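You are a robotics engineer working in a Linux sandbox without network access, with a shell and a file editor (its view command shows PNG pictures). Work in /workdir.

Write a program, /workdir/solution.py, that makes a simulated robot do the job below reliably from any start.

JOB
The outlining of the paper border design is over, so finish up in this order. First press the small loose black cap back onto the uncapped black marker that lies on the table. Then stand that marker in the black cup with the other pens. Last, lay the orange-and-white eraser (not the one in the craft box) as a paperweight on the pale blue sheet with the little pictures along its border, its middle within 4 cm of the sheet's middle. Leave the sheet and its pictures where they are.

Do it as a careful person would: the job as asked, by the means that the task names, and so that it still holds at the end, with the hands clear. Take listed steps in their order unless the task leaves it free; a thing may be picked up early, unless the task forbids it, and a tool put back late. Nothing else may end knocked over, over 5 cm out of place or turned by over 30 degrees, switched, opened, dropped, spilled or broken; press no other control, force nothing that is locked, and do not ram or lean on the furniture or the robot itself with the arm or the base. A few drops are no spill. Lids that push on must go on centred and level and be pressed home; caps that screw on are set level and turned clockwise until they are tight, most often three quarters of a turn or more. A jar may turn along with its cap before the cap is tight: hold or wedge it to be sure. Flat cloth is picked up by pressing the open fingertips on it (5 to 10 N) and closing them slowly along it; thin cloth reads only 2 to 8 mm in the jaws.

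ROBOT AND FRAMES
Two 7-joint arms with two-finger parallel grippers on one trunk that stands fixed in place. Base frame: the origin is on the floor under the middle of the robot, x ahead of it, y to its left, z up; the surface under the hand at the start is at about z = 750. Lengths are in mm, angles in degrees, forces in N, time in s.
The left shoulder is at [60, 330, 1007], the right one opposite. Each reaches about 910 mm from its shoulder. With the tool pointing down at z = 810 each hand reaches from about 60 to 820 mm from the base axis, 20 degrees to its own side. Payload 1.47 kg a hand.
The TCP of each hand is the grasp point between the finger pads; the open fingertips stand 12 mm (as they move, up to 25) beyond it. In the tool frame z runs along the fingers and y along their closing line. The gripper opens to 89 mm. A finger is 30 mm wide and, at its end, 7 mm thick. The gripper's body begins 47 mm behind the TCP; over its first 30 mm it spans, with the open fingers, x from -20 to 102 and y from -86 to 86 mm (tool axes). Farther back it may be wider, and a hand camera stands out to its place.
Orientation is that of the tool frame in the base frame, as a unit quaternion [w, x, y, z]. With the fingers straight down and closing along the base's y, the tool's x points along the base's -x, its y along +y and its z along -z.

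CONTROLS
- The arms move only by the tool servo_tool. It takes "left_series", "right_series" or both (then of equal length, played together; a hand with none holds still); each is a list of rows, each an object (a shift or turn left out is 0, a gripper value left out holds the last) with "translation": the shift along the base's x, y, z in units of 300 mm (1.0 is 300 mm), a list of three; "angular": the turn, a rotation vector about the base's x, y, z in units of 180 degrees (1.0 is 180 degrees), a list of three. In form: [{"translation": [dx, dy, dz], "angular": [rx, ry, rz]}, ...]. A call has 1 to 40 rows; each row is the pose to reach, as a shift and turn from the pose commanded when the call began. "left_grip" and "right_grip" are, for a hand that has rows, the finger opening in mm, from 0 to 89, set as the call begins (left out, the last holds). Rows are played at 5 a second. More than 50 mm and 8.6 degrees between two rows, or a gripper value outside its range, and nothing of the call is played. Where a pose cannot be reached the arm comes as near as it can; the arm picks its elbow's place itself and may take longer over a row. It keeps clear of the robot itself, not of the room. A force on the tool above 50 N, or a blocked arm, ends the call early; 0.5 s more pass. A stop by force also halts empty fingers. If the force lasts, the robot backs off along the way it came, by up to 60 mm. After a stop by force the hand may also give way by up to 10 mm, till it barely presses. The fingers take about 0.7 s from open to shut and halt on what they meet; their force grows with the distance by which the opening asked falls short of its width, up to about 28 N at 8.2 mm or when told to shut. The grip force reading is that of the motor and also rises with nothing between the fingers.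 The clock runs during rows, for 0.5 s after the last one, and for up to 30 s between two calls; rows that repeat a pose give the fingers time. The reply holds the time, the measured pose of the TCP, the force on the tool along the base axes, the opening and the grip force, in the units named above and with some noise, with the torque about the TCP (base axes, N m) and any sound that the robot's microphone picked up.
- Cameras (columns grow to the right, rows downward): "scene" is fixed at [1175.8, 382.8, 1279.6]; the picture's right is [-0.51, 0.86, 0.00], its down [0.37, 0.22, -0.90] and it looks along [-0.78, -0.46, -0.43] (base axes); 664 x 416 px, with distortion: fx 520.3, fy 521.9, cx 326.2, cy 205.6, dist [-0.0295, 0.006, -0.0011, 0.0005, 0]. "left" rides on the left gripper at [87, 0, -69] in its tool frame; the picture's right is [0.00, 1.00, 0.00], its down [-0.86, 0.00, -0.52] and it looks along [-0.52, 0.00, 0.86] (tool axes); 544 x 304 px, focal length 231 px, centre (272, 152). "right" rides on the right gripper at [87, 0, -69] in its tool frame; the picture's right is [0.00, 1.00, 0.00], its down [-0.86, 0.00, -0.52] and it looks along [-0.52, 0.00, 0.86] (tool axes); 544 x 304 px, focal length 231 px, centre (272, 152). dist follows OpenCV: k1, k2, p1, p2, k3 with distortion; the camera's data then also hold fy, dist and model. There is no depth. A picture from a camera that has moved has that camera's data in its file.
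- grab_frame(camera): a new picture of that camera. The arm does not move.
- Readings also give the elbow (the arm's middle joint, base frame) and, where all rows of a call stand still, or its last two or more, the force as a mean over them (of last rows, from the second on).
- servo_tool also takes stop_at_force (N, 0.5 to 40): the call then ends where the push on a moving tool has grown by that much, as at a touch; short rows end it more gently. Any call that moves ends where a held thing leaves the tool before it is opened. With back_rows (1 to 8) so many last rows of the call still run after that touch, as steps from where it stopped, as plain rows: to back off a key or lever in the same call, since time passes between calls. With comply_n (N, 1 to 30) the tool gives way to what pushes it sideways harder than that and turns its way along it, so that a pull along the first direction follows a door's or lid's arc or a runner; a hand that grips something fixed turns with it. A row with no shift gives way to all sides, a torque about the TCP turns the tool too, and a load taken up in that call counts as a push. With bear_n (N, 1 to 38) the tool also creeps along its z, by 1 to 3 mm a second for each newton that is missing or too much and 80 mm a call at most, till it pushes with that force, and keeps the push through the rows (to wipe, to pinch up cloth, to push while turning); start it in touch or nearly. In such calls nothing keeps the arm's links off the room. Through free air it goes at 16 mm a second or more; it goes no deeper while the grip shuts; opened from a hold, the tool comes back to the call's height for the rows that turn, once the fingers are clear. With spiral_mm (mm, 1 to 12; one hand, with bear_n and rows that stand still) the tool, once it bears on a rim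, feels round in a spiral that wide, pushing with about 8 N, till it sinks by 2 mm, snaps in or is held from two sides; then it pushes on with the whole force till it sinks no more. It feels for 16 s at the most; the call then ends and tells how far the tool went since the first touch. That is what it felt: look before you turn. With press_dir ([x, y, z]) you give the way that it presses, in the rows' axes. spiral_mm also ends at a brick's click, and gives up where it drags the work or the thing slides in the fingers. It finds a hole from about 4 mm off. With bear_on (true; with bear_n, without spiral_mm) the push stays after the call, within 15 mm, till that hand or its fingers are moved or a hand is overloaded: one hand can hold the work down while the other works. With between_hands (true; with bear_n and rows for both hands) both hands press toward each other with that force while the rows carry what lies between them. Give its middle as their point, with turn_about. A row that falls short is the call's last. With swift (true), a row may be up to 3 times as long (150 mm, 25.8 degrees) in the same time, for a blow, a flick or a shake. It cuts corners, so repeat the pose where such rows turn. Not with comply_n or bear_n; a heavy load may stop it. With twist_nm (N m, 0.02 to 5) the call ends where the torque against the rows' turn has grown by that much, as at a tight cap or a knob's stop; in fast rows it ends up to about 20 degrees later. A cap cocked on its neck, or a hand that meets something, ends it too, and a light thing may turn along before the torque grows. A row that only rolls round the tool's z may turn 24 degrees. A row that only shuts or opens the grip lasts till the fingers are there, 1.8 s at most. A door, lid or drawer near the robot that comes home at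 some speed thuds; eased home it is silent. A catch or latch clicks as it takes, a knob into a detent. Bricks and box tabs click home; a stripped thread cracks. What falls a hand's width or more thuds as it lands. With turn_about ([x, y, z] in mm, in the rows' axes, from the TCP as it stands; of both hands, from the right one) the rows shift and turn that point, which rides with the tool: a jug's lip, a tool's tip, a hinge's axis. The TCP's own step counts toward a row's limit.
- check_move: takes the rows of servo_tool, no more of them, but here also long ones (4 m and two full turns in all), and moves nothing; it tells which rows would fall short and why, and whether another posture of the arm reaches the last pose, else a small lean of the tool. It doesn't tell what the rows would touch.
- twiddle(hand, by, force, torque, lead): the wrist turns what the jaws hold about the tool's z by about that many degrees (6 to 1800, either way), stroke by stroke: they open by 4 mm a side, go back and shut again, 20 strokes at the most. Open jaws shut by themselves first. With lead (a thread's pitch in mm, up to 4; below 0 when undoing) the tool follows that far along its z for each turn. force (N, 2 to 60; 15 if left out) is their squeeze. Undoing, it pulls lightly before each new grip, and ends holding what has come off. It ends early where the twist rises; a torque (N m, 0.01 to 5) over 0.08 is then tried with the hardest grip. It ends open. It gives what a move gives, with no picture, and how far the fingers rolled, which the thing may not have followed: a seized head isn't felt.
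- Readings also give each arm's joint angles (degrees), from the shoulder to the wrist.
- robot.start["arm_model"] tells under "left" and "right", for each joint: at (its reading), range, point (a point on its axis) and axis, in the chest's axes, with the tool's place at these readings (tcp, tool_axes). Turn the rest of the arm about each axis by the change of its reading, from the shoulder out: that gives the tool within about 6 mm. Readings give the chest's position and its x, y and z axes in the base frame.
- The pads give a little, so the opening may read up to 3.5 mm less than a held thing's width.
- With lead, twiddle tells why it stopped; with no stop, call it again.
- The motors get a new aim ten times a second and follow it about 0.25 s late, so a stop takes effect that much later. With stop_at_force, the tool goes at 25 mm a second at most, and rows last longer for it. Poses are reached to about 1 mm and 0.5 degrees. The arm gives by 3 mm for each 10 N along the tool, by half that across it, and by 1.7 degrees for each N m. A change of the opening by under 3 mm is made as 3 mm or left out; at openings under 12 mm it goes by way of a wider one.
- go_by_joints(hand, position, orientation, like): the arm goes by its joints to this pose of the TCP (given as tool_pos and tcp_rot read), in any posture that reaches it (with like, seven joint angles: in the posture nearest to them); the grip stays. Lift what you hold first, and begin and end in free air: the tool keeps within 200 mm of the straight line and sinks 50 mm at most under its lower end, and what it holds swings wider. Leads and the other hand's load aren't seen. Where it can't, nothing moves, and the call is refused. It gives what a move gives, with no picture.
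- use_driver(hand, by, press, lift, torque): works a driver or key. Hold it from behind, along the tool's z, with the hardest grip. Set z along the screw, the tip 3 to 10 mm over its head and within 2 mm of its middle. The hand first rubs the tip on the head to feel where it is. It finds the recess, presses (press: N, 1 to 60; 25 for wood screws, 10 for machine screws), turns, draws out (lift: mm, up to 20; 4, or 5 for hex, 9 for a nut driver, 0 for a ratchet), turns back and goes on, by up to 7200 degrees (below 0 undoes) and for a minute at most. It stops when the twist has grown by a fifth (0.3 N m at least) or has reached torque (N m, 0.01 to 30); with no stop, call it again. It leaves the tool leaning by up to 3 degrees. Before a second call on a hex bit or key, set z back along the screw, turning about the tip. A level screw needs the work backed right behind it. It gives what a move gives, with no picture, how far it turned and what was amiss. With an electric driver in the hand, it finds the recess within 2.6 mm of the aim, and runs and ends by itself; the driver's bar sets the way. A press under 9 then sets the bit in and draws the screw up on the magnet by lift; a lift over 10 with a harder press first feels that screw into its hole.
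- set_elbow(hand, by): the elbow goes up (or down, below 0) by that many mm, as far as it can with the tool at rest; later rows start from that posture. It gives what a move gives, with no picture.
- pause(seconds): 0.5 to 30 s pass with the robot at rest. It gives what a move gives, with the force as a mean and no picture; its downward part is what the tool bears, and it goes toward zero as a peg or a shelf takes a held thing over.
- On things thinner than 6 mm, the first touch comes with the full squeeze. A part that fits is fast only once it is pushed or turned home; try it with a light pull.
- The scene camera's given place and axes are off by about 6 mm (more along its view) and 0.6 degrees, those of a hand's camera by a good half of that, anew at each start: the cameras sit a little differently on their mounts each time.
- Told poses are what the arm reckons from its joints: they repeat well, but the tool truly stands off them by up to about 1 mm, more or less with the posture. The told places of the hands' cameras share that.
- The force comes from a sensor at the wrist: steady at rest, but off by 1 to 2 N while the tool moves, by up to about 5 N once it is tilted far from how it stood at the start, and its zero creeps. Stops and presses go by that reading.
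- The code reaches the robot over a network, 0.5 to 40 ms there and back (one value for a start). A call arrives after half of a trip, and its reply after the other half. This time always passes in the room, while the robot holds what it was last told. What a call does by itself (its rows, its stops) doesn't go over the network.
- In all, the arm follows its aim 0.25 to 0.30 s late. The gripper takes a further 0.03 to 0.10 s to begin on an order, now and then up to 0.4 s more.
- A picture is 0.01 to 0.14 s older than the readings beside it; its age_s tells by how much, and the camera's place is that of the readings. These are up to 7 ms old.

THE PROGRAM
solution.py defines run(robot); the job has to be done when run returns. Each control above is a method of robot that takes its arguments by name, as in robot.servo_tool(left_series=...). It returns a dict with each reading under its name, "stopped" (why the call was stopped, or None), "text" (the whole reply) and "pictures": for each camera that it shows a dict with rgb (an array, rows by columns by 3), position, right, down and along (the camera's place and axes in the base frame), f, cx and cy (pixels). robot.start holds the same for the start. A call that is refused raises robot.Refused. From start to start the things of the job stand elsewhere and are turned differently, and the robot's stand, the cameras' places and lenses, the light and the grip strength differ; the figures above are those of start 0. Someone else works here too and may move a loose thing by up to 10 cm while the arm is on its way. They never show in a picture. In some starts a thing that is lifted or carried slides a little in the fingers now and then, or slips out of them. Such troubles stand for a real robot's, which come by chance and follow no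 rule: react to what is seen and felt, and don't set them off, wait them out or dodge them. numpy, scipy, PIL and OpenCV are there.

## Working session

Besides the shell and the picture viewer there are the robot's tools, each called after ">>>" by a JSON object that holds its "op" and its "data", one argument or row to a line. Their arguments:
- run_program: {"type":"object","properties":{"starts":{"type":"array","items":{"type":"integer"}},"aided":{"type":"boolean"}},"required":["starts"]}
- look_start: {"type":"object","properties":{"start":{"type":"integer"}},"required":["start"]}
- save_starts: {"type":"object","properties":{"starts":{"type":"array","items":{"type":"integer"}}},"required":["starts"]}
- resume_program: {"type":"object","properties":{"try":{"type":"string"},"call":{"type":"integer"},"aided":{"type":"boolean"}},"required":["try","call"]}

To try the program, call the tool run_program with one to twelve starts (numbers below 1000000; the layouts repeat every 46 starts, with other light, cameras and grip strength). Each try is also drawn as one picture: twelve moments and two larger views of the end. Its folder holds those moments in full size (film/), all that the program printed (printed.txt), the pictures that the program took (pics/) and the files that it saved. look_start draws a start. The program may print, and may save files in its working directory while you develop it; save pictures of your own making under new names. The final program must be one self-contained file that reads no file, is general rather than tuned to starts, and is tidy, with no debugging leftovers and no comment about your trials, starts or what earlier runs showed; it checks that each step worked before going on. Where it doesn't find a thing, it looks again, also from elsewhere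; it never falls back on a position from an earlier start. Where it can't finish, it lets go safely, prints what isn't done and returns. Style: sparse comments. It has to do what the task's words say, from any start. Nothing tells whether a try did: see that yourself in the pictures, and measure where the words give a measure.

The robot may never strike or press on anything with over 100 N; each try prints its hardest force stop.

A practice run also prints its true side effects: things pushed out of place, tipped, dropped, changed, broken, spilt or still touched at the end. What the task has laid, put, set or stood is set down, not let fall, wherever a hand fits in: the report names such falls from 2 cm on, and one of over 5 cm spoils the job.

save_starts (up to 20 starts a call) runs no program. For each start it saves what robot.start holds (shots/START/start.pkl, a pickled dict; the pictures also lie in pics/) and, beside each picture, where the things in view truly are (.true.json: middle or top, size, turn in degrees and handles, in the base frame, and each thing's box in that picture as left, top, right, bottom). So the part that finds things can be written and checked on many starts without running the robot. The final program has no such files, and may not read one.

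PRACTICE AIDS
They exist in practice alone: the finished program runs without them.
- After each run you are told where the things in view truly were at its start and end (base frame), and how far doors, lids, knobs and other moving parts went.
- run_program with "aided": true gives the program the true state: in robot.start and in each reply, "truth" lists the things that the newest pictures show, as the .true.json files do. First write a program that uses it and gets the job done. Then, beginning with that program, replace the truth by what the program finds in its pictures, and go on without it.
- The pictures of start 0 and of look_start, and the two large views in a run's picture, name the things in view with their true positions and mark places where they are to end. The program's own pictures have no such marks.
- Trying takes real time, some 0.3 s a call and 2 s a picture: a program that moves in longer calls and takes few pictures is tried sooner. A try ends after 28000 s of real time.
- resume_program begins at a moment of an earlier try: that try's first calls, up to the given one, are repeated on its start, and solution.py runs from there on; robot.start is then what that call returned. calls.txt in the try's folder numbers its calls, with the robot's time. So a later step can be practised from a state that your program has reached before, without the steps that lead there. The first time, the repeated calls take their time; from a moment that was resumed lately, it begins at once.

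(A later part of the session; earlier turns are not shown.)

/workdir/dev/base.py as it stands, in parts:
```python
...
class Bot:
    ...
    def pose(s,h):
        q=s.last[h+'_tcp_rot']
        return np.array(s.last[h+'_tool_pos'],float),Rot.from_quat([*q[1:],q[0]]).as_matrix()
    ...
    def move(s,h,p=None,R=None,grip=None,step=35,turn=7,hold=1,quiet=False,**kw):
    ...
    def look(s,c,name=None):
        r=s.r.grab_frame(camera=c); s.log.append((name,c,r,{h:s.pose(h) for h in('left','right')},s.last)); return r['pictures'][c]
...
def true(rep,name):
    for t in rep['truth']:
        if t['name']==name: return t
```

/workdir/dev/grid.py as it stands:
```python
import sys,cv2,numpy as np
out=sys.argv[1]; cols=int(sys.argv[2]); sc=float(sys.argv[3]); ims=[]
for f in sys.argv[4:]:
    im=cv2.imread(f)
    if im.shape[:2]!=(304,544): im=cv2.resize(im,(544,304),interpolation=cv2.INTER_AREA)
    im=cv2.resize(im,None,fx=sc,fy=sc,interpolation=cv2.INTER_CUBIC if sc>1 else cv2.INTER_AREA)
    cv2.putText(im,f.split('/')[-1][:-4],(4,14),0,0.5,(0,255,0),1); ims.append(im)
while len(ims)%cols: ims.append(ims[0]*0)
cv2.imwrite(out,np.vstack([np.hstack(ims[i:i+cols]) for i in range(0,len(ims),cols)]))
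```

>>> {"op": "run_program", "data": {
  "starts": [0,10,18],
  "aided": true
}}

```text
start 0: the program ran to its end; ended at 63 s after 65 calls; force stops 0; side effects: marker black is still touched; picture: runs/007_start0/film.png
truly, at the start (base frame, mm): permanent marker middle [387.0, 230.0, 756.0], turned 90.0 degrees; pen cup middle [589.0, -91.0, 796.0], turned -167.0 degrees; eraser middle [335.0, -53.0, 756.0], turned 114.0 degrees; border sheet middle [787.0, -106.0, 750.0], its own corners [[904.0, -238.0, 750.0], [886.0, 41.0, 750.0], [670.0, 26.0, 750.0], [688.0, -252.0, 750.0]], 100% lying open; ballpoint pen cap middle [557.0, -115.0, 876.0], turned -129.0 degrees; gel pen cap middle [570.0, -127.0, 882.0], turned -85.0 degrees; felt pen cap middle [590.0, -132.0, 888.0], turned -37.0 degrees; felt pen cap middle [608.0, -128.0, 894.0], turned 12.0 degrees; permanent marker cap middle [400.0, 50.0, 767.0], turned 90.0 degrees; pencil middle [555.0, -97.0, 840.0], turned -177.0 degrees; felt pen cap middle [622.0, -114.0, 886.0], turned 63.0 degrees; highlighter cap middle [578.0, -79.0, 848.0], turned -17.0 degrees; whiteboard marker cap middle [607.0, -88.0, 871.0], turned 132.0 degrees; rubber roller middle [534.0, 384.0, 762.0], turned 98.0 degrees; paint marker cap middle [597.0, -74.0, 864.0], turned -132.0 degrees; lamp cut-out middle [626.0, 224.0, 750.0], its own corners [[636.0, 197.0, 750.0], [639.0, 229.0, 750.0], [608.0, 236.0, 750.0], [621.0, 200.0, 750.0]], 100% lying open
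truly, at the end (base frame, mm): permanent marker middle [369.0, 106.0, 851.0], turned 2.0 degrees; pen cup middle [589.0, -91.0, 796.0], turned -167.0 degrees; eraser middle [335.0, -53.0, 756.0], turned 114.0 degrees; border sheet middle [787.0, -106.0, 750.0], its own corners [[904.0, -238.0, 750.0], [886.0, 41.0, 750.0], [670.0, 26.0, 750.0], [688.0, -252.0, 750.0]], 100% lying open; permanent marker cap middle [369.0, 65.0, 891.0], turned 106.0 degrees; ballpoint pen cap middle [557.0, -115.0, 876.0], turned -129.0 degrees; pencil middle [555.0, -97.0, 840.0], turned -177.0 degrees; highlighter cap middle [578.0, -79.0, 848.0], turned -17.0 degrees; gel pen cap middle [570.0, -127.0, 882.0], turned -85.0 degrees; paint marker cap middle [597.0, -74.0, 864.0], turned -132.0 degrees; whiteboard marker cap middle [607.0, -88.0, 871.0], turned 132.0 degrees; felt pen cap middle [590.0, -132.0, 888.0], turned -37.0 degrees; paint marker middle [597.0, -74.0, 815.0], turned -132.0 degrees; felt pen cap middle [608.0, -128.0, 894.0], turned 12.0 degrees; felt pen middle [589.0, -123.0, 827.0], turned -37.0 degrees; whiteboard marker middle [607.0, -88.0, 818.0], turned 132.0 degrees
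truly, parts that move: roller drum turns from 0 (shut) to 360 (open) degrees: 0.6 at the start, 0.6 to 0.6 on the way, 0.6 at the end
0], 'yaw': 2.0, 'tilt': 45, 'foot_top_z': [799.0, 902.0]}
0 [ 0.3  0.2 -0.3] [ 0.2 -0.6  0.4] [-0.1 -0.3 -0.1] 12.5 11.0 None []
2 [-0.5  0.1  1.9] [ 0.1 -0.7  0.4] [-0.1 -0.2  0.1] 12.5 11.0 None []
4 [ 0.2 -0.2  4.1] [ 0.2 -0.6  0.5] [-0.1 -0.2 -0. ] 12.5 11.0 None []
6 [-0.3  0.1  5.8] [ 0.  -0.6  0.3] [-0.4 -0.1 -0.1] 12.5 11.0 None []
8 [0.4 0.5 7.9] [-0.1 -0.7  0.3] [-0.4 -0.2 -0.1] 12.5 11.0 None []
10 [0.4 0.5 9.8] [-0.4 -0.4  0.1] [-0.5 -0.3 -0.2] 12.5 11.0 None []
12 [-0.3  0.6 11.5] [-0.5 -0.5  0.5] [-0.3 -0.3 -0.1] 12.5 11.0 None []
14 [-0.2  0.4 14.3] [-0.5  0.8 -0.5] [-1.2 -0.6 -1.6] 12.5 11.0 None []
16 [ 0.1  0.6 15.6] [-0.7  1.5 -0.1] [-0.8 -0.9 -2.1] 12.5 11.0 None []
18 [-0.   0.8 17.6] [-0.5  1.8 -0.4] [-1.2 -0.5 -2.2] 12.5 11.0 None []
20 [ 0.2  1.1 19.5] [-1.1  2.1 -2.1] [-2.8 -0.9 -2.7] 12.5 11.0 None []
22 [ 0.3  0.8 20.4] [-1.1  2.1 -3.7] [-4.  -1.  -2.8] 12.5 11.0 None []
24 [ 0.4  0.9 21.5] [-1.5  2.3 -5.5] [-5.9 -1.6 -2.8] 12.5 11.0 None []
26 [ 0.7  1.1 22.8] [-1.6  2.5 -7.6] [-8.1 -2.  -3. ] 12.5 11.0 None []
28 [ 1.1  0.8 24.2] [-2.3  2.8 -9.9] [-10.4  -2.3  -3.3] 12.5 11.0 None []
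30 [ 1.1  1.1 24.8] [ -2.5   2.8 -11.2] [-11.9  -2.7  -3.1] 12.5 11.0 None []
32 [ 1.5  0.9 26. ] [ -3.3   2.5 -13.5] [-13.9  -3.4  -3.2] 12.5 11.0 None []
34 [ 2.   1.1 27.5] [ -3.9   2.6 -16.2] [-16.8  -3.9  -3.5] 12.5 11.0 None []
   truth {'name': 'permanent marker cap', 'centre': [371.0, 67.0, 892.0], 'size': [12.0, 12.0, 34.0], 'yaw': 89.0, 'tilt': 44, 'foot_top_z': [876.0, 909.0]}
   truth {'name': 'permanent marker', 'centre': [370.0, 113.0, 846.0], 'size': [11.0, 11.0, 134.0], 'yaw': 3.0, 'tilt': 46, 'foot_top_z': [795.0, 897.0]}
right t 60.5 err [ 1.1 -4.   2.2] 0.2 F [-2.3, -9.0, 5.6] w 12.5 28.1 j [54.6, -2.4, -11.2, 139.8, 76.4, 31.3, -21.2] None
right t 62.0 err [-0.1  0.2  0.3] 0.2 F [-0.1, 0.5, 0.3] w 30.4 0.0 j [54.9, -1.8, -10.8, 139.5, 77.2, 31.0, -21.5] None
right t 63.1 err [ 0.5 -0.6 -0.6] 0.2 F [0.0, 0.7, 0.3] w 30.4 0.0 j [52.3, -9.1, -12.1, 142.9, 68.4, 33.4, -15.6] None
   truth {'name': 'permanent marker cap', 'centre': [369.0, 65.0, 891.0], 'size': [12.0, 12.0, 34.0], 'yaw': 106.0, 'tilt': 49, 'foot_top_z': [874.0, 907.0]}
   truth {'name': 'permanent marker', 'centre': [369.0, 106.0, 851.0], 'size': [11.0, 11.0, 134.0], 'yaw': 2.0, 'tilt': 45, 'foot_top_z': [799.0, 902.0]}
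{'name': 'permanent marker cap', 'centre': [369.0, 65.0, 891.0], 'size': [12.0, 12.0, 34.0], 'yaw': 106.0, 'tilt': 49, 'foot_top_z': [874.0, 907.0]}

start 10: the program ran to its end; ended at 66 s after 65 calls; force stops 0; side effects: marker black is still touched; picture: runs/007_start10/film.png
truly, at the start (base frame, mm): permanent marker middle [387.0, 230.0, 756.0], turned 90.0 degrees; pen cup middle [623.0, -57.0, 796.0], turned 50.0 degrees; eraser middle [304.0, -196.0, 756.0], turned -107.0 degrees; border sheet middle [787.0, -105.0, 750.0], its own corners [[904.0, -237.0, 750.0], [885.0, 41.0, 750.0], [670.0, 27.0, 750.0], [689.0, -252.0, 750.0]], 100% lying open; felt pen cap middle [583.0, -58.0, 886.0], turned -81.0 degrees; permanent marker cap middle [400.0, 50.0, 767.0], turned 90.0 degrees; felt pen cap middle [586.0, -38.0, 894.0], turned -132.0 degrees; felt pen cap middle [598.0, -24.0, 888.0], turned 179.0 degrees; whiteboard marker cap middle [610.0, -69.0, 871.0], turned -12.0 degrees; gel pen cap middle [617.0, -17.0, 882.0], turned 132.0 degrees; paint marker cap middle [627.0, -75.0, 864.0], turned 84.0 degrees; ballpoint pen cap middle [634.0, -19.0, 876.0], turned 87.0 degrees; felt pen middle [591.0, -58.0, 826.0], turned -81.0 degrees; highlighter cap middle [639.0, -60.0, 848.0], turned -161.0 degrees; felt pen middle [594.0, -42.0, 830.0], turned -132.0 degrees; whiteboard marker middle [610.0, -69.0, 818.0], turned -12.0 degrees
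truly, at the end (base frame, mm): permanent marker middle [370.0, 106.0, 851.0], turned 172.0 degrees; pen cup middle [623.0, -57.0, 796.0], turned 50.0 degrees; eraser middle [304.0, -196.0, 756.0], turned -107.0 degrees; border sheet middle [787.0, -105.0, 750.0], its own corners [[904.0, -237.0, 750.0], [885.0, 41.0, 750.0], [670.0, 27.0, 750.0], [689.0, -252.0, 750.0]], 100% lying open; permanent marker cap middle [369.0, 64.0, 891.0], turned 92.0 degrees; felt pen cap middle [586.0, -38.0, 894.0], turned -132.0 degrees; felt pen cap middle [583.0, -58.0, 886.0], turned -81.0 degrees; felt pen cap middle [598.0, -24.0, 888.0], turned 179.0 degrees; gel pen cap middle [617.0, -17.0, 882.0], turned 132.0 degrees; felt pen middle [591.0, -58.0, 826.0], turned -81.0 degrees; whiteboard marker cap middle [610.0, -69.0, 871.0], turned -12.0 degrees; felt pen middle [604.0, -31.0, 827.0], turned 179.0 degrees; ballpoint pen cap middle [634.0, -19.0, 876.0], turned 87.0 degrees; gel pen middle [618.0, -25.0, 824.0], turned 132.0 degrees; paint marker cap middle [627.0, -75.0, 864.0], turned 84.0 degrees; whiteboard marker middle [610.0, -69.0, 818.0], turned -12.0 degrees
truly, parts that move: roller drum turns from 0 (shut) to 360 (open) degrees: 0.6 at the start, 0.6 to 0.6 on the way, 0.6 at the end
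, 134.0], 'yaw': 172.0, 'tilt': 45, 'foot_top_z': [799.0, 903.0]}
0 [ 0.  -0.7  0.1] [-0.4 -0.1 -0.4] [1.6 1.1 0.5] 12.5 10.7 None []
2 [-0.2 -0.5  2.6] [ 0.  -0.2 -0.2] [1.6 1.  0.4] 12.5 10.7 None []
4 [ 0.  -0.6  4.5] [-0.2 -0.6 -0.6] [1.8 1.  0.7] 12.5 10.7 None []
6 [ 0.5 -0.4  6.2] [-0.3 -0.3 -0.4] [2.  0.8 0.3] 12.5 10.7 None []
8 [ 0.2 -0.5  7.9] [-0.6 -0.1 -0.6] [1.6 0.6 0.2] 12.5 10.7 None []
10 [ 0.3 -0.1  9.8] [-0.5  0.1 -0.7] [1.4 0.6 0.1] 12.5 10.7 None []
12 [ 0.1 -0.1 12.1] [-0.9  0.7 -0.8] [ 1.4  0.8 -0.4] 12.5 10.7 None []
14 [-0.1  0.1 13.9] [-0.5  1.1 -1.1] [ 1.2  0.5 -1.1] 12.5 10.7 None []
16 [-0.   0.2 15.7] [-0.4  1.8 -1.3] [ 1.1  0.5 -1.3] 12.5 10.7 None []
18 [-0.1  0.6 17.6] [-0.5  1.9 -1.8] [ 0.8  0.4 -1.7] 12.5 10.7 None []
20 [ 0.4  0.6 19.3] [-1.2  2.3 -4.1] [-1.7  0.  -1.6] 12.5 10.7 None []
22 [ 0.3  0.7 20.2] [-1.7  2.1 -5.8] [-3.1 -0.5 -1.8] 12.5 10.7 None []
24 [ 0.8  0.6 21.5] [-2.   2.3 -8.4] [-5.9 -0.9 -1.7] 12.5 10.7 None []
26 [ 0.8  0.6 22.5] [ -2.5   2.6 -10.4] [-8.1 -1.  -2.7] 12.5 10.7 None []
28 [ 1.2  1.  24.1] [ -3.6   2.3 -12.9] [-10.7  -2.6  -1.7] 12.5 10.7 None []
30 [ 1.6  0.6 25.3] [ -4.1   2.5 -14.9] [-13.2  -2.5  -2.3] 12.5 10.7 None []
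32 [ 2.   1.  26.8] [ -3.3   2.1 -16.4] [-14.3  -2.2  -2.1] 12.5 10.7 None []
34 [ 1.6  0.8 31. ] [-1.7  2.3 -8.3] [-6.3 -0.1 -2.5] 12.5 10.7 None []
   truth {'name': 'permanent marker cap', 'centre': [371.0, 69.0, 889.0], 'size': [12.0, 12.0, 34.0], 'yaw': 88.0, 'tilt': 45, 'foot_top_z': [872.0, 906.0]}
   truth {'name': 'permanent marker', 'centre': [370.0, 109.0, 849.0], 'size': [11.0, 11.0, 134.0], 'yaw': 172.0, 'tilt': 45, 'foot_top_z': [797.0, 901.0]}
right t 63.0 err [ 0.7 -1.3  0. ] 0.6 F [0.2, -4.2, 1.0] w 12.5 28.2 j [99.9, -3.4, -55.3, 139.8, 75.2, 28.5, -20.7] None
right t 64.5 err [-0.2  0.1  0.1] 0.3 F [-0.8, -0.4, 0.8] w 30.4 0.0 j [99.9, -3.2, -55.3, 139.7, 75.7, 28.9, -20.9] None
right t 65.7 err [ 0.  -0.2  0.3] 0.3 F [-0.2, -0.2, 0.4] w 30.4 0.2 j [95.1, -15.8, -52.5, 144.4, 56.9, 24.4, -8.3] None
   truth {'name': 'permanent marker cap', 'centre': [369.0, 64.0, 891.0], 'size': [12.0, 12.0, 34.0], 'yaw': 92.0, 'tilt': 49, 'foot_top_z': [875.0, 907.0]}
   truth {'name': 'permanent marker', 'centre': [370.0, 106.0, 851.0], 'size': [11.0, 11.0, 134.0], 'yaw': 172.0, 'tilt': 45, 'foot_top_z': [799.0, 903.0]}
{'name': 'permanent marker cap', 'centre': [369.0, 64.0, 891.0], 'size': [12.0, 12.0, 34.0], 'yaw': 92.0, 'tilt': 49, 'foot_top_z': [875.0, 907.0]}

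start 18: the program ran to its end; ended at 65 s after 65 calls; force stops 0; side effects: marker black is still touched; picture: runs/007_start18/film.png
truly, at the start (base frame, mm): permanent marker middle [387.0, 230.0, 756.0], turned 90.0 degrees; pen cup middle [613.0, -80.0, 796.0], turned -54.0 degrees; eraser middle [233.0, -168.0, 756.0], turned -74.0 degrees; border sheet middle [787.0, -105.0, 750.0], its own corners [[904.0, -237.0, 750.0], [885.0, 41.0, 750.0], [670.0, 27.0, 750.0], [689.0, -252.0, 750.0]], 100% lying open; paint marker cap middle [595.0, -79.0, 864.0], turned -20.0 degrees; permanent marker cap middle [400.0, 50.0, 767.0], turned 90.0 degrees; felt pen cap middle [622.0, -41.0, 886.0], turned 175.0 degrees; whiteboard marker cap middle [604.0, -64.0, 871.0], turned -116.0 degrees; highlighter cap middle [606.0, -95.0, 848.0], turned 95.0 degrees; felt pen cap middle [640.0, -48.0, 894.0], turned 124.0 degrees; ballpoint pen cap middle [647.0, -100.0, 876.0], turned -17.0 degrees; gel pen cap middle [653.0, -84.0, 882.0], turned 28.0 degrees; pencil middle [632.0, -109.0, 840.0], turned -65.0 degrees; felt pen cap middle [651.0, -63.0, 888.0], turned 75.0 degrees; paint marker middle [595.0, -79.0, 815.0], turned -20.0 degrees; whiteboard marker middle [604.0, -64.0, 818.0], turned -116.0 degrees
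truly, at the end (base frame, mm): permanent marker middle [370.0, 105.0, 851.0], turned -34.0 degrees; pen cup middle [613.0, -80.0, 796.0], turned -54.0 degrees; eraser middle [233.0, -168.0, 756.0], turned -74.0 degrees; border sheet middle [787.0, -105.0, 750.0], its own corners [[904.0, -237.0, 750.0], [885.0, 41.0, 750.0], [670.0, 27.0, 750.0], [689.0, -252.0, 750.0]], 100% lying open; permanent marker cap middle [370.0, 63.0, 892.0], turned 72.0 degrees; paint marker cap middle [595.0, -79.0, 864.0], turned -20.0 degrees; whiteboard marker cap middle [604.0, -64.0, 871.0], turned -116.0 degrees; felt pen cap middle [622.0, -41.0, 886.0], turned 175.0 degrees; highlighter cap middle [606.0, -95.0, 848.0], turned 95.0 degrees; paint marker middle [595.0, -79.0, 815.0], turned -20.0 degrees; whiteboard marker middle [604.0, -64.0, 818.0], turned -116.0 degrees; felt pen cap middle [640.0, -48.0, 894.0], turned 124.0 degrees; felt pen middle [619.0, -49.0, 826.0], turned 175.0 degrees; felt pen cap middle [651.0, -63.0, 888.0], turned 75.0 degrees; lamp cut-out middle [626.0, 225.0, 750.0], its own corners [[636.0, 198.0, 750.0], [638.0, 229.0, 750.0], [608.0, 236.0, 750.0], [621.0, 200.0, 750.0]], 100% lying open; gel pen cap middle [653.0, -84.0, 882.0], turned 28.0 degrees
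truly, parts that move: roller drum turns from 0 (shut) to 360 (open) degrees: 0.6 at the start, 0.6 to 0.6 on the way, 0.6 at the end; binder clip jaw turns from 0 (shut) to 35 (open) degrees: -0 at the start, -0 to -0 on the way, -0 at the end; binder clip jaw turns from 0 (shut) to 35 (open) degrees: -0 at the start, -0 to -0 on the way, -0 at the end; binder clip jaw turns from 0 (shut) to 35 (open) degrees: -0 at the start, -0 to -0 on the way, -0 at the end
4.0, 'tilt': 45, 'foot_top_z': [798.0, 904.0]}
0 [ 0.2 -0.1 -1.1] [-0.1  0.1 -2.4] [-4.  -0.5 -0.6] 12.5 10.7 None []
2 [ 0.7 -0.  -0.1] [-0.3  0.4 -4.7] [-6.4 -0.6 -1. ] 12.5 10.7 None []
4 [ 1.3 -0.4  1.1] [-0.8  0.4 -7.4] [-8.7 -1.2 -1.2] 12.5 10.7 None []
6 [-0.   0.5  6.5] [1.  2.8 0.3] [-1.4  0.7 -3.4] 12.5 10.7 None []
8 [-0.   0.8  7.4] [1.3 2.8 0.4] [-1.3  0.9 -3.3] 12.5 10.7 None []
10 [0.6 0.7 9.3] [ 1.1  3.3 -0.3] [-1.7  0.7 -3.5] 12.5 10.7 None []
12 [ 0.7  0.7 11.4] [ 0.9  3.4 -0.4] [-1.9  0.5 -3.7] 12.5 10.7 None []
14 [ 0.4  1.1 13.3] [ 1.5  3.6 -0.2] [-1.8  1.1 -4.1] 12.5 10.7 None []
16 [ 0.9  1.5 15.4] [ 1.5  4.3 -0.8] [-2.3  1.  -4.7] 12.5 10.7 None []
18 [ 0.8  1.8 17. ] [ 1.2  4.3 -1.9] [-3.1  0.7 -4.5] 12.5 10.7 None []
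20 [ 1.2  1.6 17.9] [ 0.5  4.5 -3.9] [-5.4  0.4 -4.9] 12.5 10.7 None []
22 [ 1.4  1.1 18.5] [ 0.4  4.8 -6.1] [-7.4 -0.2 -5.2] 12.5 10.7 None []
24 [ 1.7  1.2 20. ] [-0.   4.8 -8.5] [-9.9 -0.6 -5.4] 12.5 10.7 None []
26 [ 1.9  1.6 20.9] [ -0.5   4.  -11. ] [-12.3  -1.2  -5.2] 12.5 10.7 None []
28 [ 2.1  1.5 22.4] [ -1.1   4.5 -13.6] [-14.6  -1.7  -5.6] 12.5 10.7 None []
30 [ 2.5  1.4 23.1] [ -1.4   4.8 -15.7] [-16.6  -1.9  -5.7] 12.5 10.7 None []
32 [ 3.   1.3 24.3] [ -1.9   4.7 -17.7] [-18.5  -2.4  -5.5] 12.5 10.7 None []
34 [ 3.   1.1 25.4] [ -2.2   4.9 -19.7] [-20.7  -2.7  -5.3] 12.5 10.7 None []
   truth {'name': 'permanent marker cap', 'centre': [372.0, 67.0, 893.0], 'size': [12.0, 12.0, 34.0], 'yaw': 88.0, 'tilt': 44, 'foot_top_z': [876.0, 910.0]}
   truth {'name': 'permanent marker', 'centre': [372.0, 113.0, 846.0], 'size': [11.0, 11.0, 134.0], 'yaw': -32.0, 'tilt': 46, 'foot_top_z': [794.0, 899.0]}
right t 62.0 err [ 2.2 -5.5  3.4] 0.5 F [-1.1, -13.0, 6.5] w 12.5 27.6 j [75.7, -3.0, -32.2, 139.9, 74.5, 30.4, -19.7] None
right t 63.6 err [-0.4 -0.   0.1] 0.2 F [0.1, 0.9, -0.6] w 29.6 0.1 j [76.0, -2.1, -31.9, 139.5, 77.0, 30.6, -21.7] None
right t 64.7 err [-0.3 -0.4  0.7] 0.2 F [0.1, 0.9, -0.7] w 29.6 0.0 j [72.8, -10.9, -31.8, 143.4, 65.0, 30.4, -13.6] None
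   truth {'name': 'permanent marker cap', 'centre': [370.0, 63.0, 892.0], 'size': [12.0, 12.0, 34.0], 'yaw': 72.0, 'tilt': 49, 'foot_top_z': [875.0, 908.0]}
   truth {'name': 'permanent marker', 'centre': [370.0, 105.0, 851.0], 'size': [11.0, 11.0, 134.0], 'yaw': -34.0, 'tilt': 45, 'foot_top_z': [798.0, 904.0]}
{'name': 'permanent marker cap', 'centre': [370.0, 63.0, 892.0], 'size': [12.0, 12.0, 34.0], 'yaw': 72.0, 'tilt': 49, 'foot_top_z': [875.0, 908.0]}
```

```bash
cd /workdir; ls runs/007_start0/pics/*.png | tr '\n' ' '; python3 dev/grid.py pics/g.png 3 1 $(ls runs/007_start0/pics/*.png | tail -11 | grep -v scene) 
```

```text
runs/007_start0/pics/000_left.png runs/007_start0/pics/000_right.png runs/007_start0/pics/000_scene.png runs/007_start0/pics/004_left.png runs/007_start0/pics/006_left.png runs/007_start0/pics/008_left.png runs/007_start0/pics/013_left.png runs/007_start0/pics/015_left.png runs/007_start0/pics/023_right.png runs/007_start0/pics/025_right.png runs/007_start0/pics/028_right.png runs/007_start0/pics/030_right.png runs/007_start0/pics/032_right.png runs/007_start0/pics/036_left.png runs/007_start0/pics/037_right.png runs/007_start0/pics/038_scene.png runs/007_start0/pics/040_left.png runs/007_start0/pics/041_right.png runs/007_start0/pics/042_scene.png runs/007_start0/pics/044_left.png runs/007_start0/pics/045_right.png runs/007_start0/pics/067_left.png runs/007_start0/pics/068_right.png runs/007_start0/pics/073_left.png runs/007_start0/pics/074_right.png runs/007_start0/pics/075_scene.png 
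```

View /workdir/pics/g.png

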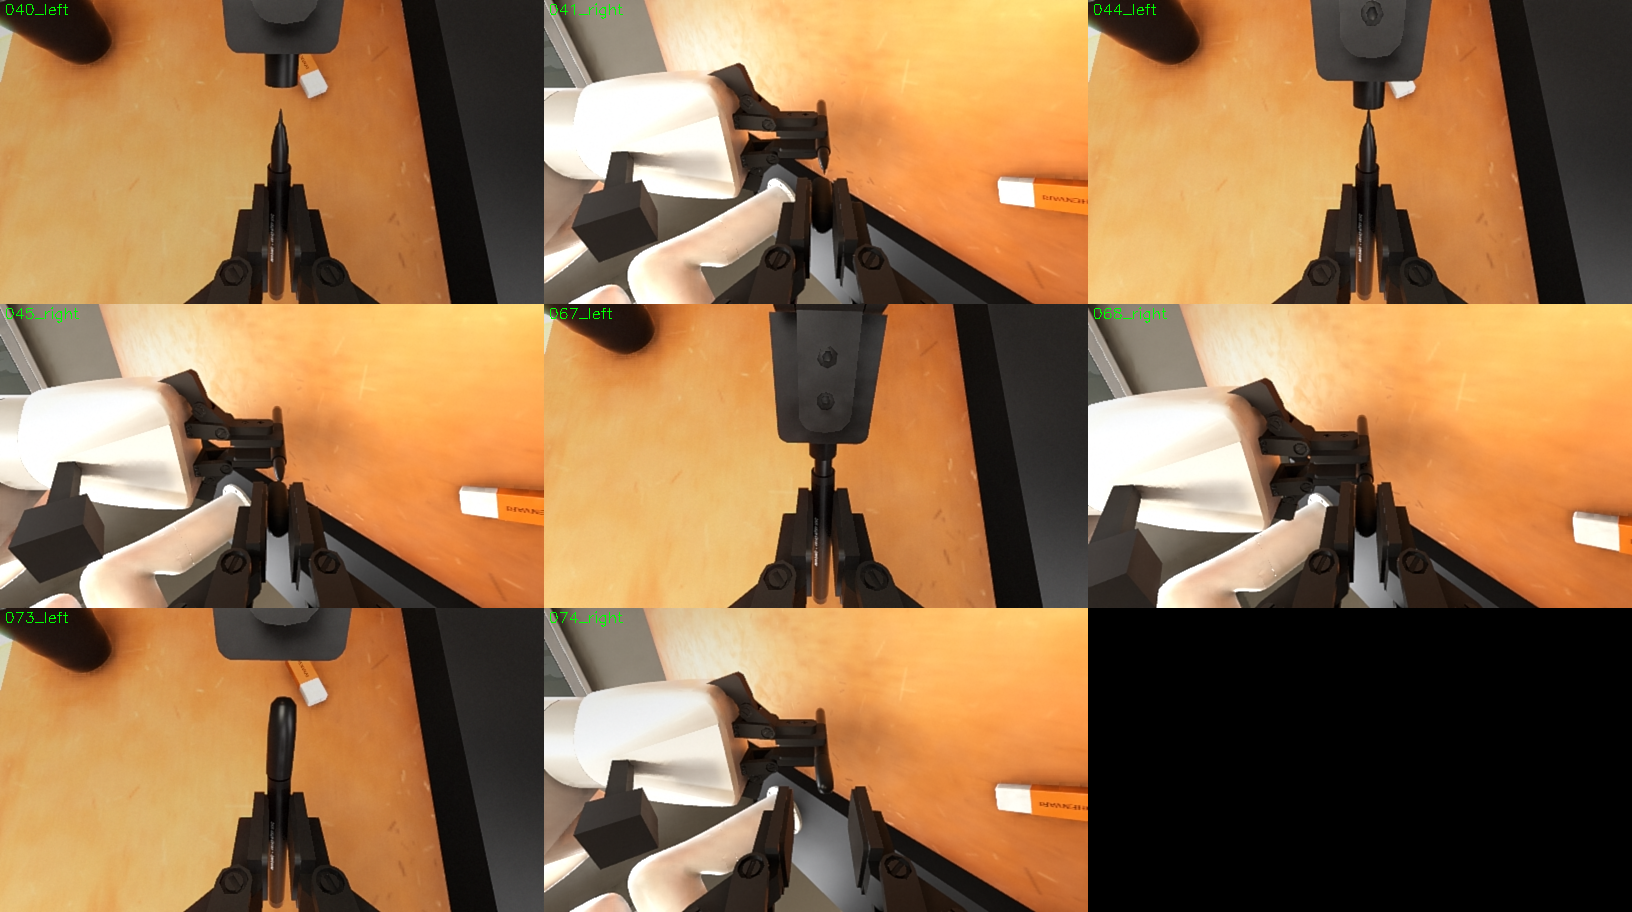

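```bash
cd /workdir; sed -n 30,42p runs/007_start0/calls.txt | tr '\n' ';'; cat > dev/e3.py <<'E'
def run(robot):
    np.set_printoptions(suppress=True,precision=1,linewidth=200)
    b=Bot(robot)
    def T(cam):
        b.look(cam); m=true(b.log[-1][2],'permanent marker'); c=true(b.log[-1][2],'permanent marker cap')
        if m and c: print('   truth',m['centre'],m['tilt'],c['centre'],c['tilt'],c['yaw'],np.linalg.norm(np.array(m['centre'])-c['centre']).round(1))
    RL=b.cmd['left'][1]; RR=b.cmd['right'][1]; pr=b.cmd['right'][0]+RR[:,2]*2
    off=np.zeros(3); f0=RR.T@b.last['right_wrist_force']
    for k in list(range(10,30,2))+list(range(30,70,3)):
        r=b.move('right',pr+RR@(off+[0,0,k]),RR,quiet=True,hold=2)
        f=RR.T@r['right_wrist_force']-f0
        print(k,off,RR.T@(b.pose('right')[0]-pr),f,RL.T@r['left_wrist_force'],r['stopped'],r['text'].split('\n')[-1][:100] if 'chest' not in r['text'].split('\n')[-1] else '')
        if abs(f[2])<3: off[:2]+=0.6*f[:2]
        if k in(24,30,36,42,48,54): T('left')
        if abs(f[2])>36: break
    print(r['text'])
    T('left')
    b.move('right',pr+RR@(off+[0,0,25]))
    b.move('right',grip=30,hold=3)
    b.move('right',b.cmd['right'][0]-RR[:,2]*40)
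    T('left');T('right')
E
cat dev/base.py dev/e3.py > solution.py
```

```text
30 37.1 s grab_frame;31 37.1 s grab_frame;32 37.2 s grab_frame;33 38.1 s servo_tool;34 38.1 s grab_frame;35 38.1 s grab_frame;36 38.1 s grab_frame;37 39.1 s servo_tool;38 39.1 s grab_frame;39 39.1 s grab_frame;40 40.2 s servo_tool;41 41.4 s servo_tool;42 42.5 s servo_tool;
```

>>> {"op": "resume_program", "data": {
  "try": "runs/007_start0",
  "call": 37,
  "aided": true
}}

```text
start 0: the program ran to its end; ended at 70 s after 36 calls; force stops 0; side effects: marker black is still touched; picture: runs/008_start0/film.png
truly, at the start (base frame, mm): permanent marker middle [387.0, 230.0, 756.0], turned 90.0 degrees; pen cup middle [589.0, -91.0, 796.0], turned -167.0 degrees; eraser middle [335.0, -53.0, 756.0], turned 114.0 degrees; border sheet middle [787.0, -106.0, 750.0], its own corners [[904.0, -238.0, 750.0], [886.0, 41.0, 750.0], [670.0, 26.0, 750.0], [688.0, -252.0, 750.0]], 100% lying open; ballpoint pen cap middle [557.0, -115.0, 876.0], turned -129.0 degrees; gel pen cap middle [570.0, -127.0, 882.0], turned -85.0 degrees; felt pen cap middle [590.0, -132.0, 888.0], turned -37.0 degrees; felt pen cap middle [608.0, -128.0, 894.0], turned 12.0 degrees; permanent marker cap middle [400.0, 50.0, 767.0], turned 90.0 degrees; pencil middle [555.0, -97.0, 840.0], turned -177.0 degrees; felt pen cap middle [622.0, -114.0, 886.0], turned 63.0 degrees; highlighter cap middle [578.0, -79.0, 848.0], turned -17.0 degrees; whiteboard marker cap middle [607.0, -88.0, 871.0], turned 132.0 degrees; rubber roller middle [534.0, 384.0, 762.0], turned 98.0 degrees; paint marker cap middle [597.0, -74.0, 864.0], turned -132.0 degrees; lamp cut-out middle [626.0, 224.0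, 750.0], its own corners [[636.0, 197.0, 750.0], [639.0, 229.0, 750.0], [608.0, 236.0, 750.0], [621.0, 200.0, 750.0]], 100% lying open
truly, at the end (base frame, mm): permanent marker middle [369.0, 106.0, 851.0], turned 2.0 degrees; pen cup middle [589.0, -91.0, 796.0], turned -167.0 degrees; eraser middle [335.0, -53.0, 756.0], turned 114.0 degrees; border sheet middle [787.0, -106.0, 750.0], its own corners [[904.0, -238.0, 750.0], [886.0, 41.0, 750.0], [670.0, 26.0, 750.0], [688.0, -252.0, 750.0]], 100% lying open; permanent marker cap middle [369.0, 54.0, 896.0], turned 128.0 degrees; ballpoint pen cap middle [557.0, -115.0, 876.0], turned -129.0 degrees; pencil middle [555.0, -97.0, 840.0], turned -177.0 degrees; highlighter cap middle [578.0, -79.0, 848.0], turned -17.0 degrees; gel pen cap middle [570.0, -127.0, 882.0], turned -85.0 degrees; paint marker cap middle [597.0, -74.0, 864.0], turned -132.0 degrees; whiteboard marker cap middle [607.0, -88.0, 871.0], turned 132.0 degrees; felt pen cap middle [590.0, -132.0, 888.0], turned -37.0 degrees; paint marker middle [597.0, -74.0, 815.0], turned -132.0 degrees; felt pen cap middle [608.0, -128.0, 894.0], turned 12.0 degrees; felt pen middle [589.0, -123.0, 827.0], turned -37.0 degrees; whiteboard marker middle [607.0, -88.0, 818.0], turned 132.0 degrees
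truly, parts that move: roller drum turns from 0 (shut) to 360 (open) degrees: 0.6 at the start, 0.6 to 0.6 on the way, 0.6 at the end
.4] None heard: snap
42 [-0.5  1.9  0. ] [ 1.6  1.3 36. ] [ -2.3   1.5 -12.9] [-13.1  -2.4  -1.5] None 
   truth [369.0, 111.0, 847.0] 46 [371.0, 71.0, 886.0] 45 90.0 55.9
45 [-0.5  1.9  0. ] [ 1.6  1.6 37.6] [ -2.8   1.1 -16. ] [-16.1  -3.   -1.4] None 
48 [-0.5  1.9  0. ] [ 2.   1.7 39.4] [ -3.3   1.3 -19.5] [-19.7  -3.6  -1.3] None 
   truth [369.0, 114.0, 845.0] 46 [371.0, 73.0, 884.0] 46 90.0 56.6
51 [-0.5  1.9  0. ] [ 2.3  1.4 41.2] [ -4.4   1.3 -22.7] [-22.6  -4.9  -1.8] None 
54 [-0.5  1.9  0. ] [ 2.7  1.4 44.1] [ -4.4   1.5 -23.8] [-23.8  -4.9  -1.6] None 
   truth [369.0, 115.0, 843.0] 46 [371.0, 75.0, 882.0] 46 90.0 55.9
57 [-0.5  1.9  0. ] [ 3.1  1.4 46.8] [ -4.3   1.6 -23.8] [-24.1  -4.6  -2.1] None 
60 [-0.5  1.9  0. ] [ 3.1  1.6 49.9] [ -3.7   2.  -24. ] [-24.1  -4.1  -2.2] None 
63 [-0.5  1.9  0. ] [ 3.4  1.5 52.6] [ -3.8   1.9 -24.1] [-24.1  -4.1  -2.1] None 
66 [-0.5  1.9  0. ] [ 3.3  1.6 55.4] [ -2.5   1.7 -23.3] [-23.4  -2.8  -2.1] None 
69 [-0.5  1.9  0. ] [ 3.3  1.7 57.4] [ -3.4   1.8 -27.3] [-26.9  -3.9  -1.9] None 
clock: 66.4
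left_tool_pos: [368.7, 122.2, 865.8]
left_tcp_rot: [0.265, 0.664, -0.649, 0.261]
left_wrist_force: [3.9, 20.4, -17.7]
left_mean force: [3.85, 20.33, -17.63]
left_wrist_torque: [0.45, 0.05, 0.13]
left_gripper_width: 11.0
left_grasp_force: 27.8
left_joint angles: [42.7, -13.5, -26.2, 155.9, 62.8, 40.8, -123.3]
left_elbow: [59.0, 362.1, 1303.1]
right_tool_pos: [373.4, 72.8, 883.8]
right_tcp_rot: [-0.386, 0.923, -0.002, 0.004]
right_wrist_force: [-3.7, -20.1, 18.1]
right_mean force: [-3.71, -19.89, 18.05]
right_wrist_torque: [-0.05, 0.07, 0.14]
right_gripper_width: 12.5
right_grasp_force: 28.0
right_joint angles: [55.5, 4.0, -9.7, 136.4, 84.7, 30.0, -27.5]
right_elbow: [108.0, -275.9, 1296.0]
right joints allow a turn about the tool's z of: [200.0, -140.0]
chest position: [-0.2, -0.1, 1007.1]
chest axes: [[1.0, 0.0, 0.0], [0.0, 1.0, 0.0], [0.0, 0.0, 1.0]]
   truth [369.0, 117.0, 842.0] 46 [370.0, 76.0, 881.0] 46 90.0 56.6
right t 67.6 err [ 0.3 -0.6  1.3] 0.2 F [2.2, 0.2, 0.2] w 12.5 28.1 j [54.0, -2.7, -10.6, 140.2, 77.0, 31.2, -21.9] None
right t 69.1 err [-0.2 -0.1  1. ] 0.5 F [-0.1, 0.6, 0.4] w 30.0 0.0 j [54.0, -2.6, -10.6, 140.1, 76.3, 31.4, -21.0] None
right t 70.2 err [-0.4 -0.2  1.2] 0.3 F [0.1, 0.6, 0.3] w 30.0 0.1 j [51.4, -10.0, -11.7, 143.4, 67.4, 34.0, -14.7] None
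   truth [369.0, 106.0, 851.0] 45 [369.0, 54.0, 896.0] 61 128.0 68.8
   truth [369.0, 106.0, 851.0] 45 [369.0, 54.0, 896.0] 61 128.0 68.8
```

```bash
cd /workdir; head -22 runs/008_start0/printed.txt; python3 - <<'E'
import cv2,glob,numpy as np
fs=sorted(glob.glob('runs/008_start0/pics/*left.png'))
print(fs)
ims=[cv2.resize((255*(cv2.imread(f)[60:240,240:320]/255.)**0.55).astype(np.uint8),None,fx=2.2,fy=2.2,interpolation=cv2.INTER_CUBIC) for f in fs]
cv2.imwrite('pics/g.png',np.hstack(ims))
E
```

```text
10 [0. 0. 0.] [-0.3  0.2  9.9] [ 0.4 -0.3 -0.1] [-0.3 -0.2 -0.1] None 
12 [ 0.2 -0.2  0. ] [ 0.5 -0.4 12. ] [-0.3  0.5 -0.4] [-0.4 -0.5 -0.8] None 
14 [0.1 0.1 0. ] [ 0.6 -0.1 13.9] [-0.2  1.4 -0.3] [-0.6 -0.6 -1.4] None 
16 [-0.1  1.   0. ] [ 0.   0.9 16.1] [-0.   0.5 -0.1] [-0.3 -0.3 -0.6] None 
18 [-0.1  1.3  0. ] [ 0.   0.9 18. ] [-0.2  0.3 -0.1] [-0.4 -0.2 -0.6] None 
20 [-0.2  1.4  0. ] [ 0.2  1.1 19.1] [-0.5  0.8 -1.8] [-2.1 -0.5 -1. ] None 
22 [-0.5  1.9  0. ] [-0.2  1.4 20.1] [-0.2  0.8 -3.7] [-3.9 -0.2 -1.1] None 
24 [-0.5  1.9  0. ] [-0.1  1.1 21.2] [-0.4  1.  -5.8] [-5.9 -0.7 -1.1] None 
   truth [369.0, 108.0, 849.0] 45 [369.0, 62.0, 896.0] 45 89.0 65.8
26 [-0.5  1.9  0. ] [ 0.4  1.2 22.1] [-0.8  1.3 -7.6] [-7.9 -1.2 -1.4] None 
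28 [-0.5  1.9  0. ] [ 0.6  1.1 24. ] [ -1.6   1.2 -10. ] [-10.5  -1.9  -1.4] None 
30 [-0.5  1.9  0. ] [ 0.8  1.1 24.9] [ -2.1   1.2 -12. ] [-12.5  -2.2  -1.3] None 
   truth [369.0, 111.0, 847.0] 46 [370.0, 64.0, 893.0] 45 89.0 65.8
33 [-0.5  1.9  0. ] [ 1.4  1.3 26.7] [ -3.2   0.7 -15.6] [-15.6  -3.4  -1. ] None 
36 [-0.5  1.9  0. ] [ 1.8  1.4 28.1] [ -3.5   1.3 -18. ] [-18.2  -3.5  -1.4] None 
   truth [370.0, 113.0, 845.0] 46 [371.0, 66.0, 891.0] 45 89.0 65.8
39 [-0.5  1.9  0. ] [ 1.2  1.5 34.3] [-0.9  1.5 -9.9] [-9.9 -1.2 -1.4] None heard: snap
42 [-0.5  1.9  0. ] [ 1.6  1.3 36. ] [ -2.3   1.5 -12.9] [-13.1  -2.4  -1.5] None 
   truth [369.0, 111.0, 847.0] 46 [371.0, 71.0, 886.0] 45 90.0 55.9
45 [-0.5  1.9  0. ] [ 1.6  1.6 37.6] [ -2.8   1.1 -16. ] [-16.1  -3.   -1.4] None 
48 [-0.5  1.9  0. ] [ 2.   1.7 39.4] [ -3.3   1.3 -19.5] [-19.7  -3.6  -1.3] None 
   truth [369.0, 114.0, 845.0] 46 [371.0, 73.0, 884.0] 46 90.0 56.6
['runs/008_start0/pics/055_left.png', 'runs/008_start0/pics/059_left.png', 'runs/008_start0/pics/063_left.png', 'runs/008_start0/pics/066_left.png', 'runs/008_start0/pics/070_left.png', 'runs/008_start0/pics/073_left.png', 'runs/008_start0/pics/080_left.png', 'runs/008_start0/pics/085_left.png']
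```

View /workdir/pics/g.png

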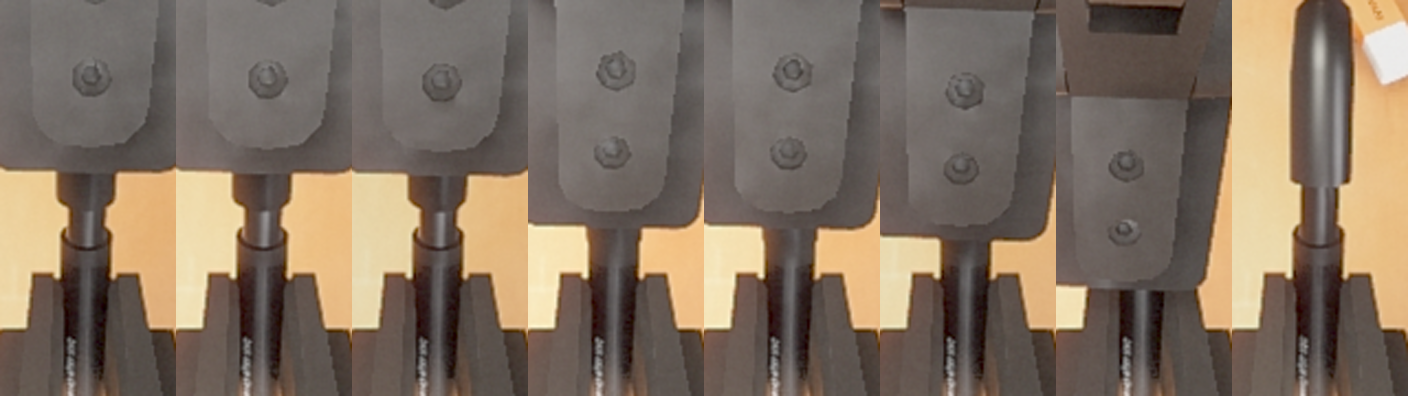

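```bash
cd /workdir; cat > dev/e3.py <<'E'
def run(robot):
    np.set_printoptions(suppress=True,precision=1,linewidth=200)
    b=Bot(robot)
    def T(cam):
        b.look(cam); m=true(b.log[-1][2],'permanent marker'); c=true(b.log[-1][2],'permanent marker cap')
        if m and c: print('   truth',m['centre'],m['tilt'],c['centre'],c['tilt'],c['yaw'],np.linalg.norm(np.array(m['centre'])-c['centre']).round(1))
    RL=b.cmd['left'][1]; RR=b.cmd['right'][1]; pr=b.cmd['right'][0]+RR[:,2]*2
    off=np.zeros(3); f0=RR.T@b.last['right_wrist_force']
    def go(k):
        r=b.move('right',pr+RR@(off+[0,0,k]),RR,quiet=True,hold=2)
        f=RR.T@r['right_wrist_force']-f0
        print(k,off,RR.T@(b.pose('right')[0]-pr),f,r['stopped'],r.get('heard'))
        return f,r
    for k in [8,12,15,18,21,25,29]+list(range(31,50,2)):
        f,r=go(k)
        if abs(f[2])<3: off[:2]+=0.6*f[:2]
        if r.get('heard'): break
    T('left')
    k=k+f[2]/1.15
    go(k); T('left')
    b.move('right',grip=30,hold=3); T('left');T('right')
    b.move('right',grip=0,hold=3); T('left')
    for j in range(2,22,2):
        f,r=go(k-j)
    T('left')
E
cat dev/base.py dev/e3.py > solution.py
```

```text
(no output)
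```

>>> {"op": "resume_program", "data": {
  "try": "runs/007_start18",
  "call": 37,
  "aided": true
}}

```text
start 18: the program ran to its end; ended at 75 s after 35 calls; force stops 0; side effects: marker black is still touched; marker black/cap is still touched; picture: runs/009_start18/film.png
truly, at the start (base frame, mm): permanent marker middle [387.0, 230.0, 756.0], turned 90.0 degrees; pen cup middle [613.0, -80.0, 796.0], turned -54.0 degrees; eraser middle [233.0, -168.0, 756.0], turned -74.0 degrees; border sheet middle [787.0, -105.0, 750.0], its own corners [[904.0, -237.0, 750.0], [885.0, 41.0, 750.0], [670.0, 27.0, 750.0], [689.0, -252.0, 750.0]], 100% lying open; paint marker cap middle [595.0, -79.0, 864.0], turned -20.0 degrees; permanent marker cap middle [400.0, 50.0, 767.0], turned 90.0 degrees; felt pen cap middle [622.0, -41.0, 886.0], turned 175.0 degrees; whiteboard marker cap middle [604.0, -64.0, 871.0], turned -116.0 degrees; highlighter cap middle [606.0, -95.0, 848.0], turned 95.0 degrees; felt pen cap middle [640.0, -48.0, 894.0], turned 124.0 degrees; ballpoint pen cap middle [647.0, -100.0, 876.0], turned -17.0 degrees; gel pen cap middle [653.0, -84.0, 882.0], turned 28.0 degrees; pencil middle [632.0, -109.0, 840.0], turned -65.0 degrees; felt pen cap middle [651.0, -63.0, 888.0], turned 75.0 degrees; paint marker middle [595.0, -79.0, 815.0], turned -20.0 degrees; whiteboard marker middle [604.0, -64.0, 818.0], turned -116.0 degrees
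truly, at the end (base frame, mm): permanent marker middle [370.0, 105.0, 851.0], turned -34.0 degrees; pen cup middle [613.0, -80.0, 796.0], turned -54.0 degrees; eraser middle [233.0, -168.0, 756.0], turned -74.0 degrees; border sheet middle [787.0, -105.0, 750.0], its own corners [[904.0, -237.0, 750.0], [885.0, 41.0, 750.0], [670.0, 27.0, 750.0], [689.0, -252.0, 750.0]], 100% lying open; permanent marker cap middle [371.0, 52.0, 904.0], turned 89.0 degrees; paint marker cap middle [595.0, -79.0, 864.0], turned -20.0 degrees; whiteboard marker cap middle [604.0, -64.0, 871.0], turned -116.0 degrees; felt pen cap middle [622.0, -41.0, 886.0], turned 175.0 degrees; paint marker middle [595.0, -79.0, 815.0], turned -20.0 degrees; whiteboard marker middle [604.0, -64.0, 818.0], turned -116.0 degrees; highlighter cap middle [606.0, -95.0, 848.0], turned 95.0 degrees; felt pen middle [619.0, -49.0, 826.0], turned 175.0 degrees; felt pen cap middle [640.0, -48.0, 894.0], turned 124.0 degrees; felt pen cap middle [651.0, -63.0, 888.0], turned 75.0 degrees; lamp cut-out middle [626.0, 225.0, 750.0], its own corners [[636.0, 198.0, 750.0], [638.0, 229.0, 750.0], [608.0, 236.0, 750.0], [621.0, 200.0, 750.0]], 100% lying open; felt pen middle [643.0, -67.0, 827.0], turned 75.0 degrees
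truly, parts that move: roller drum turns from 0 (shut) to 360 (open) degrees: 0.6 at the start, 0.6 to 0.6 on the way, 0.6 at the end; binder clip jaw turns from 0 (shut) to 35 (open) degrees: -0 at the start, -0 to -0 on the way, -0 at the end; binder clip jaw turns from 0 (shut) to 35 (open) degrees: -0 at the start, -0 to -0 on the way, -0 at the end; binder clip jaw turns from 0 (shut) to 35 (open) degrees: -0 at the start, -0 to -0 on the way, -0 at the end
8 [0. 0. 0.] [1.8 0.4 3.3] [ -1.7   0.5 -11.8] None None
12 [0. 0. 0.] [ 0.2  1.8 12.4] [ 0.6  2.6 -1.1] None None
15 [0.4 1.6 0. ] [ 0.5  2.8 15.7] [ 0.8  2.5 -0.7] None None
18 [0.8 3.1 0. ] [ 1.2  3.  16.9] [ 0.   1.9 -2.8] None None
21 [0.8 4.2 0. ] [ 1.4  3.5 18.8] [-1.2  1.1 -6.5] None None
25 [0.8 4.2 0. ] [ 2.2  4.  20.8] [ -2.    0.7 -11.3] None None
29 [0.8 4.2 0. ] [ 2.4  3.6 23.2] [ -2.8   1.2 -15.6] None None
31 [0.8 4.2 0. ] [ 2.6  3.6 24.2] [ -2.9   1.1 -17.5] None None
33 [0.8 4.2 0. ] [ 3.8  4.2 25.9] [ -1.5   1.6 -18.8] None None
35 [0.8 4.2 0. ] [ 2.9  3.9 30.6] [ -0.3   1.5 -10.3] None None
37 [0.8 4.2 0. ] [ 3.3  4.  31.9] [ -1.1   1.8 -12.5] None None
39 [0.8 4.2 0. ] [ 3.7  3.9 32.7] [ -1.5   2.1 -14.7] None None
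41 [0.8 4.2 0. ] [ 3.6  4.  33.9] [ -1.5   2.  -16.4] None None
43 [0.8 4.2 0. ] [ 4.1  4.2 35.3] [ -2.2   1.7 -18.9] None None
45 [0.8 4.2 0. ] [ 4.1  4.2 36.1] [ -2.4   1.8 -21. ] None None
47 [0.8 4.2 0. ] [ 4.2  4.2 38.1] [ -3.3   1.8 -22.4] None snap
   truth [371.0, 113.0, 845.0] 46 [373.0, 73.0, 884.0] 46 89.0 55.9
27.510805627684917 [0.8 4.2 0. ] [ 1.3  4.7 27.7] [ 1.8 -0.   0.8] None None
   truth [370.0, 105.0, 851.0] 45 [370.0, 65.0, 891.0] 45 89.0 56.6
right t 61.4 err [-0.1 -0.5 -0.3] 0.4 F [0.2, 0.9, -0.6] w 30.4 0.2 j [75.6, -2.2, -32.1, 139.9, 76.4, 30.9, -22.0] None
   truth [370.0, 105.0, 851.0] 45 [370.0, 65.0, 891.0] 45 89.0 56.6
   truth [370.0, 105.0, 851.0] 45 [370.0, 65.0, 891.0] 45 89.0 56.6
right t 63.2 err [-0.2 -0.4 -0.2] 0.4 F [0.2, 1.3, -0.1] w 12.5 28.3 j [75.6, -2.2, -32.1, 139.9, 76.4, 30.9, -22.0] None
   truth [370.0, 105.0, 851.0] 45 [370.0, 65.0, 891.0] 45 89.0 56.6
25.510805627684917 [0.8 4.2 0. ] [ 0.6  4.5 26.7] [-0.4 -0.6  3. ] None None
23.510805627684917 [0.8 4.2 0. ] [ 0.5  4.5 25.4] [ 0.  -0.8  5.7] None None
21.510805627684917 [0.8 4.2 0. ] [ 0.2  4.4 24.4] [ 0.4 -1.1  8.8] None None
19.510805627684917 [0.8 4.2 0. ] [ 0.   4.5 23.8] [ 0.9 -1.1 10.1] None None
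17.510805627684917 [0.8 4.2 0. ] [-0.4  4.4 22.3] [ 1.4 -1.2 13.1] None None
15.510805627684917 [0.8 4.2 0. ] [ 1.4  4.4 15.1] [-0.3  0.1  0.1] None pop
13.510805627684917 [0.8 4.2 0. ] [ 1.1  4.5 13.5] [-0.1  0.1  0.4] None None
11.510805627684917 [0.8 4.2 0. ] [ 0.8  4.7 11.9] [-0.1  0.   0.3] None None
9.510805627684917 [0.8 4.2 0. ] [0.7 4.6 9.5] [-0.2  0.1  0.2] None None
7.510805627684917 [0.8 4.2 0. ] [1.1 4.5 8. ] [-0.1  0.1  0.4] None None
   truth [370.0, 105.0, 851.0] 45 [371.0, 52.0, 904.0] 45 89.0 75.0
```

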